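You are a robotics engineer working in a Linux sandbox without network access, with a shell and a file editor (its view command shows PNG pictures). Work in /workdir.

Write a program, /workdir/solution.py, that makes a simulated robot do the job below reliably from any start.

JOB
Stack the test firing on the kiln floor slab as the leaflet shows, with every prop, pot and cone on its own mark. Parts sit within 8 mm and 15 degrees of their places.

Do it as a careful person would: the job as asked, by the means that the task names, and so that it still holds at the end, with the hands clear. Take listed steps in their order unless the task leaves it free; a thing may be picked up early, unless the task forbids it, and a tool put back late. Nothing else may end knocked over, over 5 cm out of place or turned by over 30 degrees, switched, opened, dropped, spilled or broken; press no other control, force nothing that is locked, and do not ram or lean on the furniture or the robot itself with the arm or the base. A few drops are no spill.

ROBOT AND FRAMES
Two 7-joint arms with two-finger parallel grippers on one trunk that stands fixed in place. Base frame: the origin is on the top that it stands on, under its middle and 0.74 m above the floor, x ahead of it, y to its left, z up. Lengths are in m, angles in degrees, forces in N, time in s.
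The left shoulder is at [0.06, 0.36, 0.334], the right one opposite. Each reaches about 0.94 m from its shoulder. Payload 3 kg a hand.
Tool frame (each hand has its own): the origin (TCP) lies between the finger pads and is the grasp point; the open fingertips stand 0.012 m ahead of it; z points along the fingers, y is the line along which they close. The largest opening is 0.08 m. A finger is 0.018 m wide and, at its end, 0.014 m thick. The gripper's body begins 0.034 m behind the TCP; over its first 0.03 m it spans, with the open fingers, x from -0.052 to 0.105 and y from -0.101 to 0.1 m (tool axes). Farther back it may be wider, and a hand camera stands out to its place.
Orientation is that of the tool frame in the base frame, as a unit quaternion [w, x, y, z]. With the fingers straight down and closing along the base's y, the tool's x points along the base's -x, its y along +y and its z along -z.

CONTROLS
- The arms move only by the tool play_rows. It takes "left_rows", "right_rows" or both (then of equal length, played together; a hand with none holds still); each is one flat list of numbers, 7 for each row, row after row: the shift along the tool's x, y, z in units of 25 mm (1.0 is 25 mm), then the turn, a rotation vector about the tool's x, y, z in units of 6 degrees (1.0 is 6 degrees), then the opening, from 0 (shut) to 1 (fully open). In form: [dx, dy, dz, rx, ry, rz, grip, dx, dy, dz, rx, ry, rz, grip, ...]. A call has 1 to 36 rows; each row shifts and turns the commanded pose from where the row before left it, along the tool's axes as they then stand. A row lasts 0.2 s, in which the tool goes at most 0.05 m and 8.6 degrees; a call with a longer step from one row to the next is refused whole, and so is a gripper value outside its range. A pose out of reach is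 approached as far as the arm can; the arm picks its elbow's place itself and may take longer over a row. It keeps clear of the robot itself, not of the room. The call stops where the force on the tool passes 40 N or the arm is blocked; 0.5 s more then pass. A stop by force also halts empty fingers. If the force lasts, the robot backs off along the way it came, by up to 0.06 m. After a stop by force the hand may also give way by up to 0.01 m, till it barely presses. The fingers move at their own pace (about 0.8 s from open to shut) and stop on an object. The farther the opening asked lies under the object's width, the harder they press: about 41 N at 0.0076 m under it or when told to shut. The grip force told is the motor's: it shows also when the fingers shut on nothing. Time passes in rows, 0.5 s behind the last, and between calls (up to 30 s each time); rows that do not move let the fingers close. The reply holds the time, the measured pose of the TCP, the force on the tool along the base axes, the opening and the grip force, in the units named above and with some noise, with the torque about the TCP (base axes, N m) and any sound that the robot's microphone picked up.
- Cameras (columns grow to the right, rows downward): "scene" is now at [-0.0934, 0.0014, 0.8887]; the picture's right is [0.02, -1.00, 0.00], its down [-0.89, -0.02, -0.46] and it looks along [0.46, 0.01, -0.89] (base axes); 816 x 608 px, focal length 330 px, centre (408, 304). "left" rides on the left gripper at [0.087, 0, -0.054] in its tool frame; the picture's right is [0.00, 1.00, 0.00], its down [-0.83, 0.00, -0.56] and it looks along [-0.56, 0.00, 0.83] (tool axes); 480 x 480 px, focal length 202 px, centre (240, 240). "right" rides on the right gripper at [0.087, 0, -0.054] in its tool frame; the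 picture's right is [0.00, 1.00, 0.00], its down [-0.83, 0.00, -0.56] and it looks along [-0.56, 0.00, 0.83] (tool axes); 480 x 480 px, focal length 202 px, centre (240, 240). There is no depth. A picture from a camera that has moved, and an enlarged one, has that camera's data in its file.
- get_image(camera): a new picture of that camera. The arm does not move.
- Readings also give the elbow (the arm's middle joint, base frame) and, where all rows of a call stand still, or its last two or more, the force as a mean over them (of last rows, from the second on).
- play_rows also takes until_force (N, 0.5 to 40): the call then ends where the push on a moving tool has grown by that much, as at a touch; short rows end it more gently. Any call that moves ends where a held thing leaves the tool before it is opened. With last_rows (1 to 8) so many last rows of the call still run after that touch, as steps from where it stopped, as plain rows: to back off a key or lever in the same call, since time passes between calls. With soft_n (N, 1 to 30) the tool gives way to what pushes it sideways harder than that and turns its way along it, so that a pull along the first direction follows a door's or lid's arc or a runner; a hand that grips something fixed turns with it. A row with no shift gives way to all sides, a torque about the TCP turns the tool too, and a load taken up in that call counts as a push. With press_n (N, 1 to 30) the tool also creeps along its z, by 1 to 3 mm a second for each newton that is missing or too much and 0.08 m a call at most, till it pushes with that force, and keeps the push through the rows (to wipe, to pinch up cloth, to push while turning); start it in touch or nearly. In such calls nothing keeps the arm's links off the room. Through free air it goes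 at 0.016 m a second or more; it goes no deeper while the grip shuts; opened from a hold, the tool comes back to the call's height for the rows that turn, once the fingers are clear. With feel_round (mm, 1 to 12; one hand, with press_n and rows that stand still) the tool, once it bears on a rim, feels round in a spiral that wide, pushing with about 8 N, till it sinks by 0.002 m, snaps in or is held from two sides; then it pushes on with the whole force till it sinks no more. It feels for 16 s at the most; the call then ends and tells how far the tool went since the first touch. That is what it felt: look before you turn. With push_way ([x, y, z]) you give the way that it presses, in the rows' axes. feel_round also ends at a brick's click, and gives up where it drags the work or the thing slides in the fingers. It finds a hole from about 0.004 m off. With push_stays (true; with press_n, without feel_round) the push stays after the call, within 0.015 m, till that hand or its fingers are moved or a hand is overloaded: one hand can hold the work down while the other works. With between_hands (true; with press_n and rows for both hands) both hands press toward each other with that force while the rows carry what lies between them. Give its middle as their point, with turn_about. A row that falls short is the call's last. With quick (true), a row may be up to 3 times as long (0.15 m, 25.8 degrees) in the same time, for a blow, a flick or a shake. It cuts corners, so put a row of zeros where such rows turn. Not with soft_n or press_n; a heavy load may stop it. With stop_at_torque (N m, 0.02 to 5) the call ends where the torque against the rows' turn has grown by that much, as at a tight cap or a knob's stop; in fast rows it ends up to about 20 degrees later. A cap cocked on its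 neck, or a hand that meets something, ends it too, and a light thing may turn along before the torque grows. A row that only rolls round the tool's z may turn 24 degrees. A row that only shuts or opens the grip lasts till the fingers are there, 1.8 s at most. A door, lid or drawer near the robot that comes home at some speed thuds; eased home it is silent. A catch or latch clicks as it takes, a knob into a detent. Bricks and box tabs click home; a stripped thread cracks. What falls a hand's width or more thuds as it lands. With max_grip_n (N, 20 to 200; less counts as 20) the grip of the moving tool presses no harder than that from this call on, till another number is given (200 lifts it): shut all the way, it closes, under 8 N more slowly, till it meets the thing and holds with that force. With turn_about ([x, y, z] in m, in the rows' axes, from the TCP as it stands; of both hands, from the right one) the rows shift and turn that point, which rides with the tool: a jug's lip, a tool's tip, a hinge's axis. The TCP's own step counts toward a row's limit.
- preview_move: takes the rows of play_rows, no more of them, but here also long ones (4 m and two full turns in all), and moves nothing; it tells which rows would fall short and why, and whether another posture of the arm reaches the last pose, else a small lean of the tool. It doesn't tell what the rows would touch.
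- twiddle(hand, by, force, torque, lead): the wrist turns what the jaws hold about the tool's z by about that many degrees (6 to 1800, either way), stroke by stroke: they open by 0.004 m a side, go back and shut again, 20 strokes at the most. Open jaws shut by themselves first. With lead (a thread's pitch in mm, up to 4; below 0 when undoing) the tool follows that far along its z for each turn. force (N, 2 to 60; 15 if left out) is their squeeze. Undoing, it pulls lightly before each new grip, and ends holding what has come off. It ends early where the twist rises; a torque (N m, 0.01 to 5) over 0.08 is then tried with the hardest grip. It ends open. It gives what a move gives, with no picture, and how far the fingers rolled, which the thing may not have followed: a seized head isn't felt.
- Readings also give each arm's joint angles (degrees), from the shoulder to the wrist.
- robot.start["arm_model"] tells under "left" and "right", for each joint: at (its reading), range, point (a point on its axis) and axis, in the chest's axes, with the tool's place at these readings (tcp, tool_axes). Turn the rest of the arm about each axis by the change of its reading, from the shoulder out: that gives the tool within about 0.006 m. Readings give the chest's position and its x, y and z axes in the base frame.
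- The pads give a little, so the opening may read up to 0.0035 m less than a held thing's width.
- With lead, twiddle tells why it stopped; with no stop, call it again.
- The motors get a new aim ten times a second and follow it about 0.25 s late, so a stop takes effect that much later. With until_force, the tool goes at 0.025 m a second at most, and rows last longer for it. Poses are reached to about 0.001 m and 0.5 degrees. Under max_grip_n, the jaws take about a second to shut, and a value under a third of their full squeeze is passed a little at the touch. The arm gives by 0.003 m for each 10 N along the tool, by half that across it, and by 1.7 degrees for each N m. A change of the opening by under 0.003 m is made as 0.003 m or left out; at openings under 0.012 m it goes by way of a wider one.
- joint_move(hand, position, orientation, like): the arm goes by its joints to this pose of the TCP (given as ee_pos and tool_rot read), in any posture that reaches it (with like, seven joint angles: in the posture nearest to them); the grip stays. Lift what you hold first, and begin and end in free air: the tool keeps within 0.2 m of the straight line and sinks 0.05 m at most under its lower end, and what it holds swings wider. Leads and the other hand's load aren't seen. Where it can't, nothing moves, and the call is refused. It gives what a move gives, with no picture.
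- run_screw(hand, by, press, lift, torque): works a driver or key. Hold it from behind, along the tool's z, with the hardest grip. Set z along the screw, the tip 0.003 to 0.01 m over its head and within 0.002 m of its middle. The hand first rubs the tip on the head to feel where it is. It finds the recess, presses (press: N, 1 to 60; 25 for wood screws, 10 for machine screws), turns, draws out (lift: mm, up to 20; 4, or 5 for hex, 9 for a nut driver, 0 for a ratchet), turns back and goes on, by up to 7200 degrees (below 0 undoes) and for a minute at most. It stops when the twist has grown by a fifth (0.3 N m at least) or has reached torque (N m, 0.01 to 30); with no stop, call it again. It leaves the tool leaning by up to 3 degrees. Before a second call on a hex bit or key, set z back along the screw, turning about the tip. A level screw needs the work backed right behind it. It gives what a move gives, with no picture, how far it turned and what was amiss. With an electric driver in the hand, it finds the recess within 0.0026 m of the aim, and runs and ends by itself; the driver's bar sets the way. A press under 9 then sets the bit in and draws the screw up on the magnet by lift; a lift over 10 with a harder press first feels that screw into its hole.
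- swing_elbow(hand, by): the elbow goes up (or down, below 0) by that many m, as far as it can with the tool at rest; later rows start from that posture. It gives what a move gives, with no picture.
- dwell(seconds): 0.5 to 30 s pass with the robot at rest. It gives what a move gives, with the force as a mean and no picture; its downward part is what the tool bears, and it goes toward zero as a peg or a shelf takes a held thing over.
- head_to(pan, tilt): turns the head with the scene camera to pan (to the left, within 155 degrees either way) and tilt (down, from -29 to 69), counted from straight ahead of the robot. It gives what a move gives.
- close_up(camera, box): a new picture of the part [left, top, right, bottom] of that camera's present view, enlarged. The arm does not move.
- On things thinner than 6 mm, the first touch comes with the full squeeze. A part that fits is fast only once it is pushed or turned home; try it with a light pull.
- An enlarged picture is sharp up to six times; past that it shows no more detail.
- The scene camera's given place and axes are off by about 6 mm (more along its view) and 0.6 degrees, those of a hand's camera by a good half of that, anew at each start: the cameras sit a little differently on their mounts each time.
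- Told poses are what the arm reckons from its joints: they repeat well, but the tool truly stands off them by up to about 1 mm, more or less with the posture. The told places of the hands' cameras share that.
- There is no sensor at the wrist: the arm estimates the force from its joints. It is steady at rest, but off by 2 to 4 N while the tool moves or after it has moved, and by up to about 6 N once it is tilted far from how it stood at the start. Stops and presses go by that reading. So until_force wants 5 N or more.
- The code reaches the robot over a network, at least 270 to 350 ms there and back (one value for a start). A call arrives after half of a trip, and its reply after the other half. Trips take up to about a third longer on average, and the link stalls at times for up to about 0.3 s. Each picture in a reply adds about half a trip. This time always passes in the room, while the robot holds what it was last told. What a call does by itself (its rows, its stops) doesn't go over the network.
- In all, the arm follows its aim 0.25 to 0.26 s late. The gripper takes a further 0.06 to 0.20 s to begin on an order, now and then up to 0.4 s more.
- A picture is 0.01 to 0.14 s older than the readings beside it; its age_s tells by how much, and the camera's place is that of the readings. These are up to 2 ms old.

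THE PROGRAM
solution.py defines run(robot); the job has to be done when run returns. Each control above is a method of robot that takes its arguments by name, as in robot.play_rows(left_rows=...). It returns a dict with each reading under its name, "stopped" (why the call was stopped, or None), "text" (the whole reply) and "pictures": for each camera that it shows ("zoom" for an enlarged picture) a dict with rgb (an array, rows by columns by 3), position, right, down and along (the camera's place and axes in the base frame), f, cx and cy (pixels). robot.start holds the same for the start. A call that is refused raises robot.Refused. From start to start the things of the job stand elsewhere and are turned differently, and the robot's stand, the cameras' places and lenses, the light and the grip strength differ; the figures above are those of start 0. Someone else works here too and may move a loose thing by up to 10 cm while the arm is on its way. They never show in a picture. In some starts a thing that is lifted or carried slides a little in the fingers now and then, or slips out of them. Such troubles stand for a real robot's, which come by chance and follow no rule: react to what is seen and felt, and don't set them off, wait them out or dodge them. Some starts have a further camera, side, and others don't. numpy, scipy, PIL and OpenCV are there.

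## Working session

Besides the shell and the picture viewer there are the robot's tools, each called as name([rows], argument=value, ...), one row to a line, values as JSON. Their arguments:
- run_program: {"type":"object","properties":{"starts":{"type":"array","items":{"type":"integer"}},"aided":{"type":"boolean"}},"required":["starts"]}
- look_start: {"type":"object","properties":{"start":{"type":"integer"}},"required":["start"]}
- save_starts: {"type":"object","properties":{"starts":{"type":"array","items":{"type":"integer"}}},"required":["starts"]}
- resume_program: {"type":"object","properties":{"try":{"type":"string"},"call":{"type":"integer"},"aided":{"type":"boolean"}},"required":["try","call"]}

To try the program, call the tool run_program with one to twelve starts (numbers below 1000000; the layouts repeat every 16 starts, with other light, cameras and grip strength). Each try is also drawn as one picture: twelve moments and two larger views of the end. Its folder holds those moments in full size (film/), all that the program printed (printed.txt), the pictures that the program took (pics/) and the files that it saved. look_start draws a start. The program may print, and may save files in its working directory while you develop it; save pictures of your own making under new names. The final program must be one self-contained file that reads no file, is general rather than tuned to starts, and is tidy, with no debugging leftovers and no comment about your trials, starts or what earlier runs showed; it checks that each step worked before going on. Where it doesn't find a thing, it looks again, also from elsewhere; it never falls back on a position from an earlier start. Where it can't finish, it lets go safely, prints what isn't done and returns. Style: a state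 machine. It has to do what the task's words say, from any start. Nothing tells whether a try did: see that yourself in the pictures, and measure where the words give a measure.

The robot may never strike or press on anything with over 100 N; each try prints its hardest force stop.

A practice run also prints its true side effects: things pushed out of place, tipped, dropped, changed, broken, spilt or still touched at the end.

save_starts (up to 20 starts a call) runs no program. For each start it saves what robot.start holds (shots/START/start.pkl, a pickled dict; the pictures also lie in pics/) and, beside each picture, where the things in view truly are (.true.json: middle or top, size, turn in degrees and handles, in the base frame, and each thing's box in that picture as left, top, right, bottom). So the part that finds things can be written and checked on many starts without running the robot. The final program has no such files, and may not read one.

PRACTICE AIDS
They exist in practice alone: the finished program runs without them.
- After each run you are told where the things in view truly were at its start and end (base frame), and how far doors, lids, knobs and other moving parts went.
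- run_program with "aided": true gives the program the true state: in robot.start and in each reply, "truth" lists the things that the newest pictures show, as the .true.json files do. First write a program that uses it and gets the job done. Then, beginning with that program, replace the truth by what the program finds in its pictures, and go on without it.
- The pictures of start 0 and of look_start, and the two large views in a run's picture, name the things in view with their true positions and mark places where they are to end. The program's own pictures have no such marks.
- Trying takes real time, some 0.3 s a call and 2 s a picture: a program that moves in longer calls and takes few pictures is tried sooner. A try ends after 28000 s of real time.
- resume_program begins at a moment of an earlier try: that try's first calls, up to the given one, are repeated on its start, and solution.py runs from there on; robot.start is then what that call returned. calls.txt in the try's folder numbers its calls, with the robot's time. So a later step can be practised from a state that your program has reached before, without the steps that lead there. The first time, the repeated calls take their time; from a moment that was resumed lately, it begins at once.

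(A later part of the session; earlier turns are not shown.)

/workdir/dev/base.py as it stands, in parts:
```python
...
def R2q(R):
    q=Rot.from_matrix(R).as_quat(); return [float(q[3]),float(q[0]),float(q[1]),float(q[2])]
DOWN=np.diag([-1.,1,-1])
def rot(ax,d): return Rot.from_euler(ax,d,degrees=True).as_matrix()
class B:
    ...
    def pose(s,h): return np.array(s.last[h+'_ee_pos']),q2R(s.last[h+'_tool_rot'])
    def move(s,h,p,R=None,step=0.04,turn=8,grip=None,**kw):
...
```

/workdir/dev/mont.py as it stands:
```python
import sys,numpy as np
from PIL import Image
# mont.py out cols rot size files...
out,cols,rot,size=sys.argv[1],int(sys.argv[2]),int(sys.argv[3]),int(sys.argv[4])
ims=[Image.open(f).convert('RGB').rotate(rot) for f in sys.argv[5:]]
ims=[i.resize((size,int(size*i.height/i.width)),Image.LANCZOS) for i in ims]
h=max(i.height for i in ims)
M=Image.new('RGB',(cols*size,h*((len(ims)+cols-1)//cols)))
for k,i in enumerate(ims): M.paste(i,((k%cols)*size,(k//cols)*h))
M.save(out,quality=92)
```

View /workdir/dev/m.jpg

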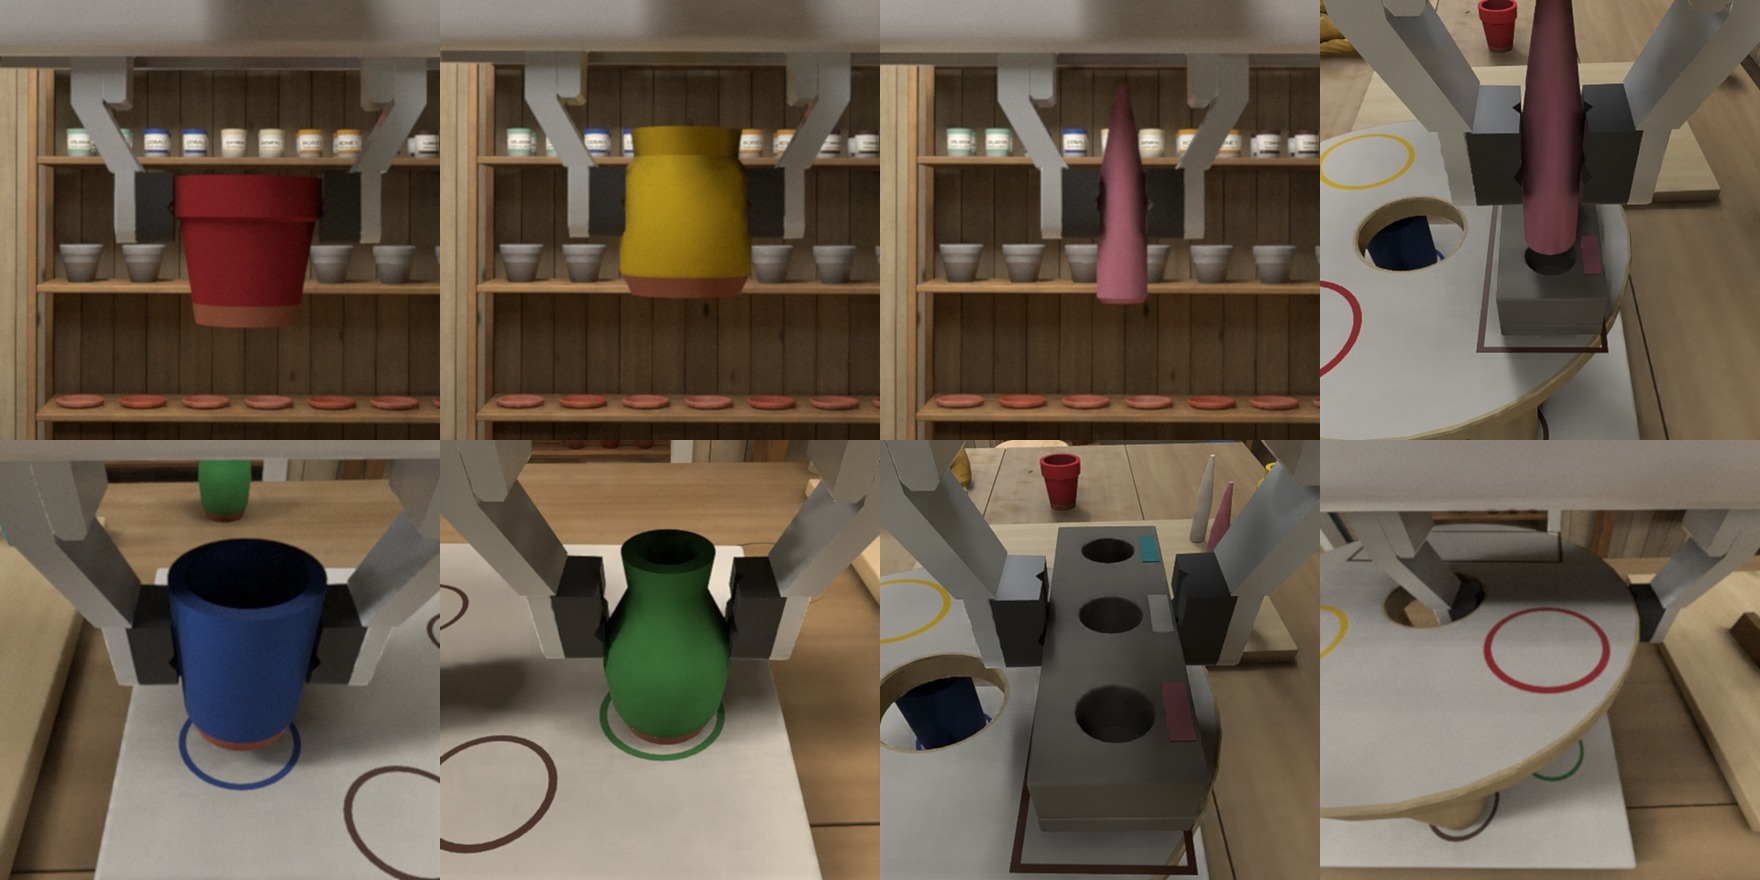

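View /workdir/dev/m2.jpg

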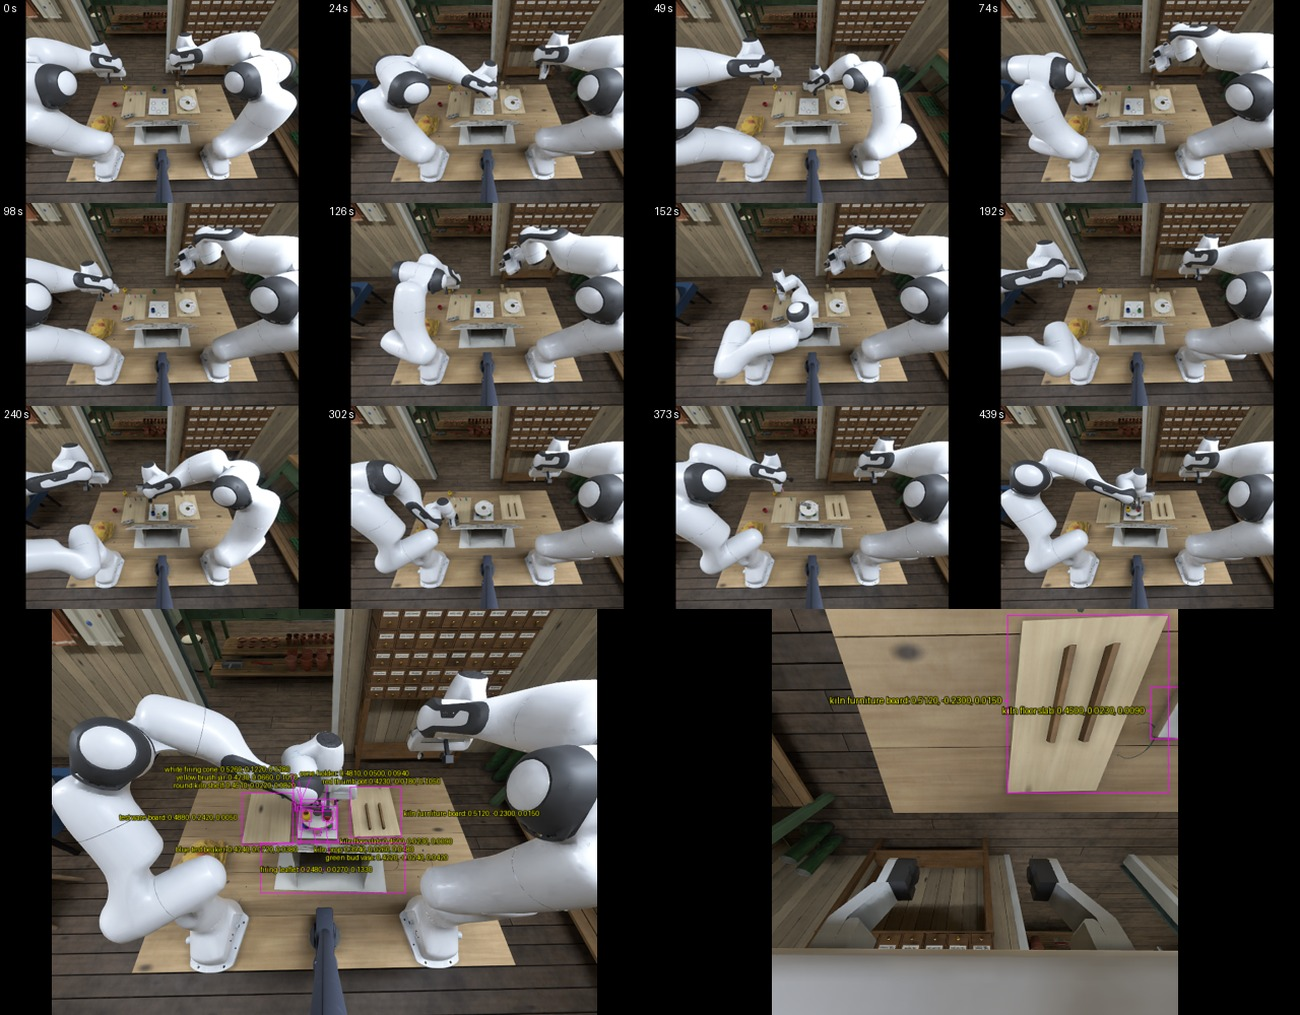

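```bash
cd /workdir; cat dev/base.py > solution.py; cat >> solution.py <<'EOF'
def run(robot):
    b=B(robot); L=[]
    def log(h,tag):
        r=b.last; L.append((h,tag,r['t'],r[h+'_ee_pos'],r[h+'_tool_rot'],r[h+'_joint angles'],r[h+'_elbow'],r['stopped']))
    for h,s in (('left',1),('right',-1)):
        o='right' if h=='left' else 'left'
        b.move(o,[0.45,-s*0.55,0.4]); log(h,'start')
        for p,a,t in [((.5,.3,.3),0,0),((.5,.3,.3),60,0),((.5,.3,.3),100,0),((.5,.3,.3),0,0),((.5,.3,.3),-100,0),((.45,0,.15),-100,0),((.45,0,.15),0,0),((.45,0,.15),60,0),((.68,.2,.13),0,0),((.68,.2,.13),-90,0),((.35,.3,.16),-90,0),((.35,.3,.16),0,0),((.5,.3,.2),0,0),((.5,.3,.2),0,50),((.5,.3,.2),-90,0),((.5,.3,.2),-90,-35),((.5,.3,.2),-90,55),((.5,.3,.2),-90,0),((.5,.3,.3),0,0),((.5,.3,.3),80,0)]:
            b.move(h,[p[0],s*p[1],p[2]],rot('z',s*a)@DOWN@rot('y',t)); log(h,(p,a,t))
        b.last=robot.dwell(seconds=2); log(h,'dwell')
        b.last=robot.swing_elbow(hand=h,by=0.2); log(h,'swing')
        p,R=b.pose(h)
        b.last=robot.joint_move(hand=h,position=list(p),orientation=R2q(R),like=[8,-17,0,138,0,58,b.last[h+'_joint angles'][6]]); log(h,'jm')
        b.move(h,[.5,s*.3,.3],DOWN); log(h,'back')
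    pickle.dump((L,robot.start['arm_model']),open('L.pkl','wb'))
EOF
```

```text
(no output)
```

run_program(starts=[8], aided=true)

```text
start 8: the program ran to its end; ended at 137 s after 50 calls; force stops 0; side effects: none; picture: runs/009_start8/film.png
truly, at the start (base frame, m): kiln floor slab middle [0.471, 0.001, 0.009], turned 94.0 degrees; kiln prop middle [0.609, -0.237, 0.039], turned -176.0 degrees; kiln prop middle [0.573, -0.404, 0.03], turned 31.0 degrees; kiln prop middle [0.678, -0.108, 0.03], turned 56.0 degrees; round kiln shelf middle [0.458, -0.229, 0.033], turned 86.0 degrees; green bud vase middle [0.441, 0.277, 0.033], turned -139.0 degrees; blue test beaker middle [0.651, -0.004, 0.02], turned -61.0 degrees; red thumb pot middle [0.396, 0.181, 0.028], turned -72.0 degrees; yellow brush jar middle [0.625, 0.096, 0.021], turned 149.0 degrees; cone holder middle [0.521, 0.185, 0.017], turned -12.0 degrees; pink firing cone middle [0.592, 0.257, 0.037], turned 89.0 degrees; white firing cone middle [0.593, 0.312, 0.037], turned 89.0 degrees; teal firing cone middle [0.591, 0.202, 0.037], turned 89.0 degrees; test ware board middle [0.492, 0.259, 0.005], turned 89.0 degrees; kiln furniture board middle [0.5, -0.231, 0.015], turned 86.0 degrees; yellow painting shirt middle [0.261, 0.48, 0.033], its own corners (two of the hem, then the upper outer ends) [[0.345, 0.49, 0.002], [0.275, 0.476, 0.001], [0.216, 0.578, 0.001], [0.321, 0.406, 0.001]], the middle of its top edge [0.174, 0.506, 0.002], 21% lying open
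truly, at the end (base frame, m): kiln floor slab middle [0.471, 0.001, 0.009], turned 94.0 degrees; kiln prop middle [0.609, -0.237, 0.039], turned -176.0 degrees; kiln prop middle [0.573, -0.404, 0.03], turned 31.0 degrees; kiln prop middle [0.678, -0.108, 0.03], turned 56.0 degrees; round kiln shelf middle [0.458, -0.229, 0.033], turned 86.0 degrees; green bud vase middle [0.441, 0.277, 0.033], turned -139.0 degrees; blue test beaker middle [0.651, -0.004, 0.02], turned -61.0 degrees; red thumb pot middle [0.396, 0.181, 0.028], turned -72.0 degrees; yellow brush jar middle [0.625, 0.096, 0.021], turned 149.0 degrees; cone holder middle [0.521, 0.185, 0.017], turned -12.0 degrees; pink firing cone middle [0.592, 0.257, 0.037], turned 89.0 degrees; white firing cone middle [0.593, 0.312, 0.037], turned 89.0 degrees; teal firing cone middle [0.591, 0.202, 0.037], turned 89.0 degrees; kiln furniture board middle [0.5, -0.231, 0.015], turned 86.0 degrees; yellow painting shirt middle [0.261, 0.48, 0.033], its own corners (two of the hem, then the upper outer ends) [[0.345, 0.49, 0.002], [0.275, 0.476, 0.001], [0.216, 0.578, 0.001], [0.321, 0.406, 0.001]], the middle of its top edge [0.174, 0.506, 0.002], 21% lying open; firing leaflet middle [0.223, -0.019, 0.133], turned 92.0 degrees
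```

```bash
cd /workdir; python3 -c "
import pickle,numpy as np
L,M=pickle.load(open('runs/009_start8/L.pkl','rb'))
for l in L: print(l[0][0],l[1],l[2],*np.round(l[5]).astype(int),np.round(l[6],2),l[7] or '')
"
```

```text
l start 3.6 5 -4 4 130 0 55 8 [0.12 0.35 0.66] 
l ((0.5, 0.3, 0.3), 0, 0) 4.9 5 -16 3 141 1 55 7 [0.05 0.36 0.66] 
l ((0.5, 0.3, 0.3), 60, 0) 7.4 -3 -16 10 141 3 55 65 [0.05 0.34 0.66] 
l ((0.5, 0.3, 0.3), 100, 0) 9.2 -8 -16 15 140 5 55 104 [0.05 0.34 0.66] 
l ((0.5, 0.3, 0.3), 0, 0) 12.7 5 -16 3 141 1 55 6 [0.05 0.36 0.66] 
l ((0.5, 0.3, 0.3), -100, 0) 16.2 16 -16 -8 141 -3 55 -90 [0.06 0.37 0.66] 
l ((0.45, 0, 0.15), -100, 0) 18.8 33 14 10 131 -4 36 -54 [0.18 0.27 0.62] 
l ((0.45, 0, 0.15), 0, 0) 22.2 44 13 -1 132 1 35 42 [0.17 0.26 0.62] 
l ((0.45, 0, 0.15), 60, 0) 24.6 54 14 -12 131 4 35 100 [0.16 0.25 0.62] 
l ((0.68, 0.2, 0.13), 0, 0) 27.1 21 31 -7 106 5 43 11 [0.28 0.29 0.56] 
l ((0.68, 0.2, 0.13), -90, 0) 30.3 5 31 10 107 -7 42 -71 [0.29 0.32 0.56] 
l ((0.35, 0.3, 0.16), -90, 0) 33.4 -6 -27 24 174 20 32 -91 [-0.01  0.32  0.65] 
l ((0.35, 0.3, 0.16), 0, 0) 36.6 -20 -30 42 172 34 36 -11 [-0.02  0.27  0.64] 
l ((0.5, 0.3, 0.2), 0, 0) 38.2 -41 -8 50 146 10 39 0 [0.11 0.32 0.65] 
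l ((0.5, 0.3, 0.2), 0, 50) 40.4 -35 31 45 108 -10 99 19 [0.27 0.43 0.57] 
l ((0.5, 0.3, 0.2), -90, 0) 44.0 -51 -11 60 147 14 40 -93 [0.1  0.3  0.65] 
l ((0.5, 0.3, 0.2), -90, -35) 45.8 -45 -3 43 144 50 52 -129 [0.13 0.35 0.65] 
l ((0.5, 0.3, 0.2), -90, 55) 49.2 -83 -30 106 136 -25 61 -53 [0.12 0.17 0.6 ] 
l ((0.5, 0.3, 0.2), -90, 0) 51.4 -45 -9 54 147 12 39 -92 [0.11 0.31 0.65] 
l ((0.5, 0.3, 0.3), 0, 0) 54.6 -55 -31 59 139 30 61 -15 [0.05 0.22 0.63] 
l ((0.5, 0.3, 0.3), 80, 0) 57.4 -68 -45 67 138 44 70 54 [0.05 0.14 0.58] 
l dwell 60.3 -68 -45 67 138 44 70 54 [0.05 0.14 0.58] 
l swing 62.2 -31 -19 37 140 14 56 77 [0.05 0.3  0.65] 
l jm 64.2 0 -16 7 141 2 55 86 [0.05 0.35 0.66] 
l back 67.0 9 -15 -1 141 -1 55 8 [0.06 0.36 0.66] 
r start 70.0 -4 -24 -19 132 -8 71 -19 [ 0.   -0.38  0.66] 
r ((0.5, 0.3, 0.3), 0, 0) 73.0 8 -16 0 141 0 55 8 [ 0.05 -0.36  0.66] 
r ((0.5, 0.3, 0.3), 60, 0) 75.4 0 -16 7 141 2 55 66 [ 0.05 -0.35  0.66] 
r ((0.5, 0.3, 0.3), 100, 0) 78.0 -4 -16 12 141 4 55 104 [ 0.05 -0.34  0.66] 
r ((0.5, 0.3, 0.3), 0, 0) 81.5 7 -16 1 141 0 55 8 [ 0.05 -0.36  0.66] 
r ((0.5, 0.3, 0.3), -100, 0) 85.0 19 -16 -11 141 -4 55 -89 [ 0.06 -0.38  0.66] 
r ((0.45, 0, 0.15), -100, 0) 88.3 39 13 4 131 -2 36 -56 [ 0.17 -0.26  0.62] 
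r ((0.45, 0, 0.15), 0, 0) 92.5 50 14 -7 131 3 35 41 [ 0.17 -0.25  0.62] 
r ((0.45, 0, 0.15), 60, 0) 95.0 56 14 -13 131 6 36 99 [ 0.16 -0.24  0.62] 
r ((0.68, 0.2, 0.13), 0, 0) 97.4 24 31 -11 107 8 43 9 [ 0.28 -0.28  0.56] 
r ((0.68, 0.2, 0.13), -90, 0) 100.7 9 31 6 107 -5 43 -72 [ 0.29 -0.32  0.56] 
r ((0.35, 0.3, 0.16), -90, 0) 103.6 -1 -25 16 174 14 32 -88 [-0.   -0.34  0.65] 
r ((0.35, 0.3, 0.16), 0, 0) 106.8 -15 -29 36 173 30 34 -8 [-0.02 -0.29  0.64] 
r ((0.5, 0.3, 0.2), 0, 0) 108.5 -33 -7 41 147 7 39 2 [ 0.11 -0.33  0.65] 
r ((0.5, 0.3, 0.2), 0, 50) 110.8 -29 28 38 108 -7 98 16 [ 0.27 -0.42  0.58] 
r ((0.5, 0.3, 0.2), -90, 0) 114.2 -37 -7 45 147 9 39 -89 [ 0.11 -0.32  0.66] 
r ((0.5, 0.3, 0.2), -90, -35) 116.0 -34 -3 32 144 49 52 -129 [ 0.13 -0.36  0.65] 
r ((0.5, 0.3, 0.2), -90, 55) 119.3 -31 18 59 131 -59 88 -28 [ 0.22 -0.37  0.62] 
r ((0.5, 0.3, 0.2), -90, 0) 121.6 -41 -8 49 147 10 39 -90 [ 0.11 -0.32  0.66] 
r ((0.5, 0.3, 0.3), 0, 0) 124.9 -51 -28 56 140 27 60 -13 [ 0.05 -0.23  0.63] 
r ((0.5, 0.3, 0.3), 80, 0) 127.7 -65 -41 66 138 40 68 56 [ 0.05 -0.16  0.59] 
r dwell 130.5 -65 -41 66 138 40 68 56 [ 0.05 -0.16  0.59] 
r swing 132.7 -16 -17 23 140 8 56 81 [ 0.05 -0.32  0.66] 
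r jm 134.3 4 -16 4 140 1 55 86 [ 0.05 -0.35  0.66] 
r back 137.1 12 -16 -4 141 -1 55 8 [ 0.06 -0.37  0.66] 
```

```bash
cd /workdir
grep -i green runs/008_start19/printed.txt; python3 dev/mont.py dev/m.jpg 4 180 400 runs/008_start19/green_a.png runs/008_start35/green_a.png runs/008_start19/white_a.png runs/008_start19/white_b.png runs/008_start19/prop0_a.png runs/008_start19/prop2_b.png runs/008_start19/holder_a.png runs/008_start19/red_b.png
```

```text
green grip 173.1 [0.6468, 0.0679, 0.0243] 0.0 2.9 [-0.7, 0.5, -1.1] []
```

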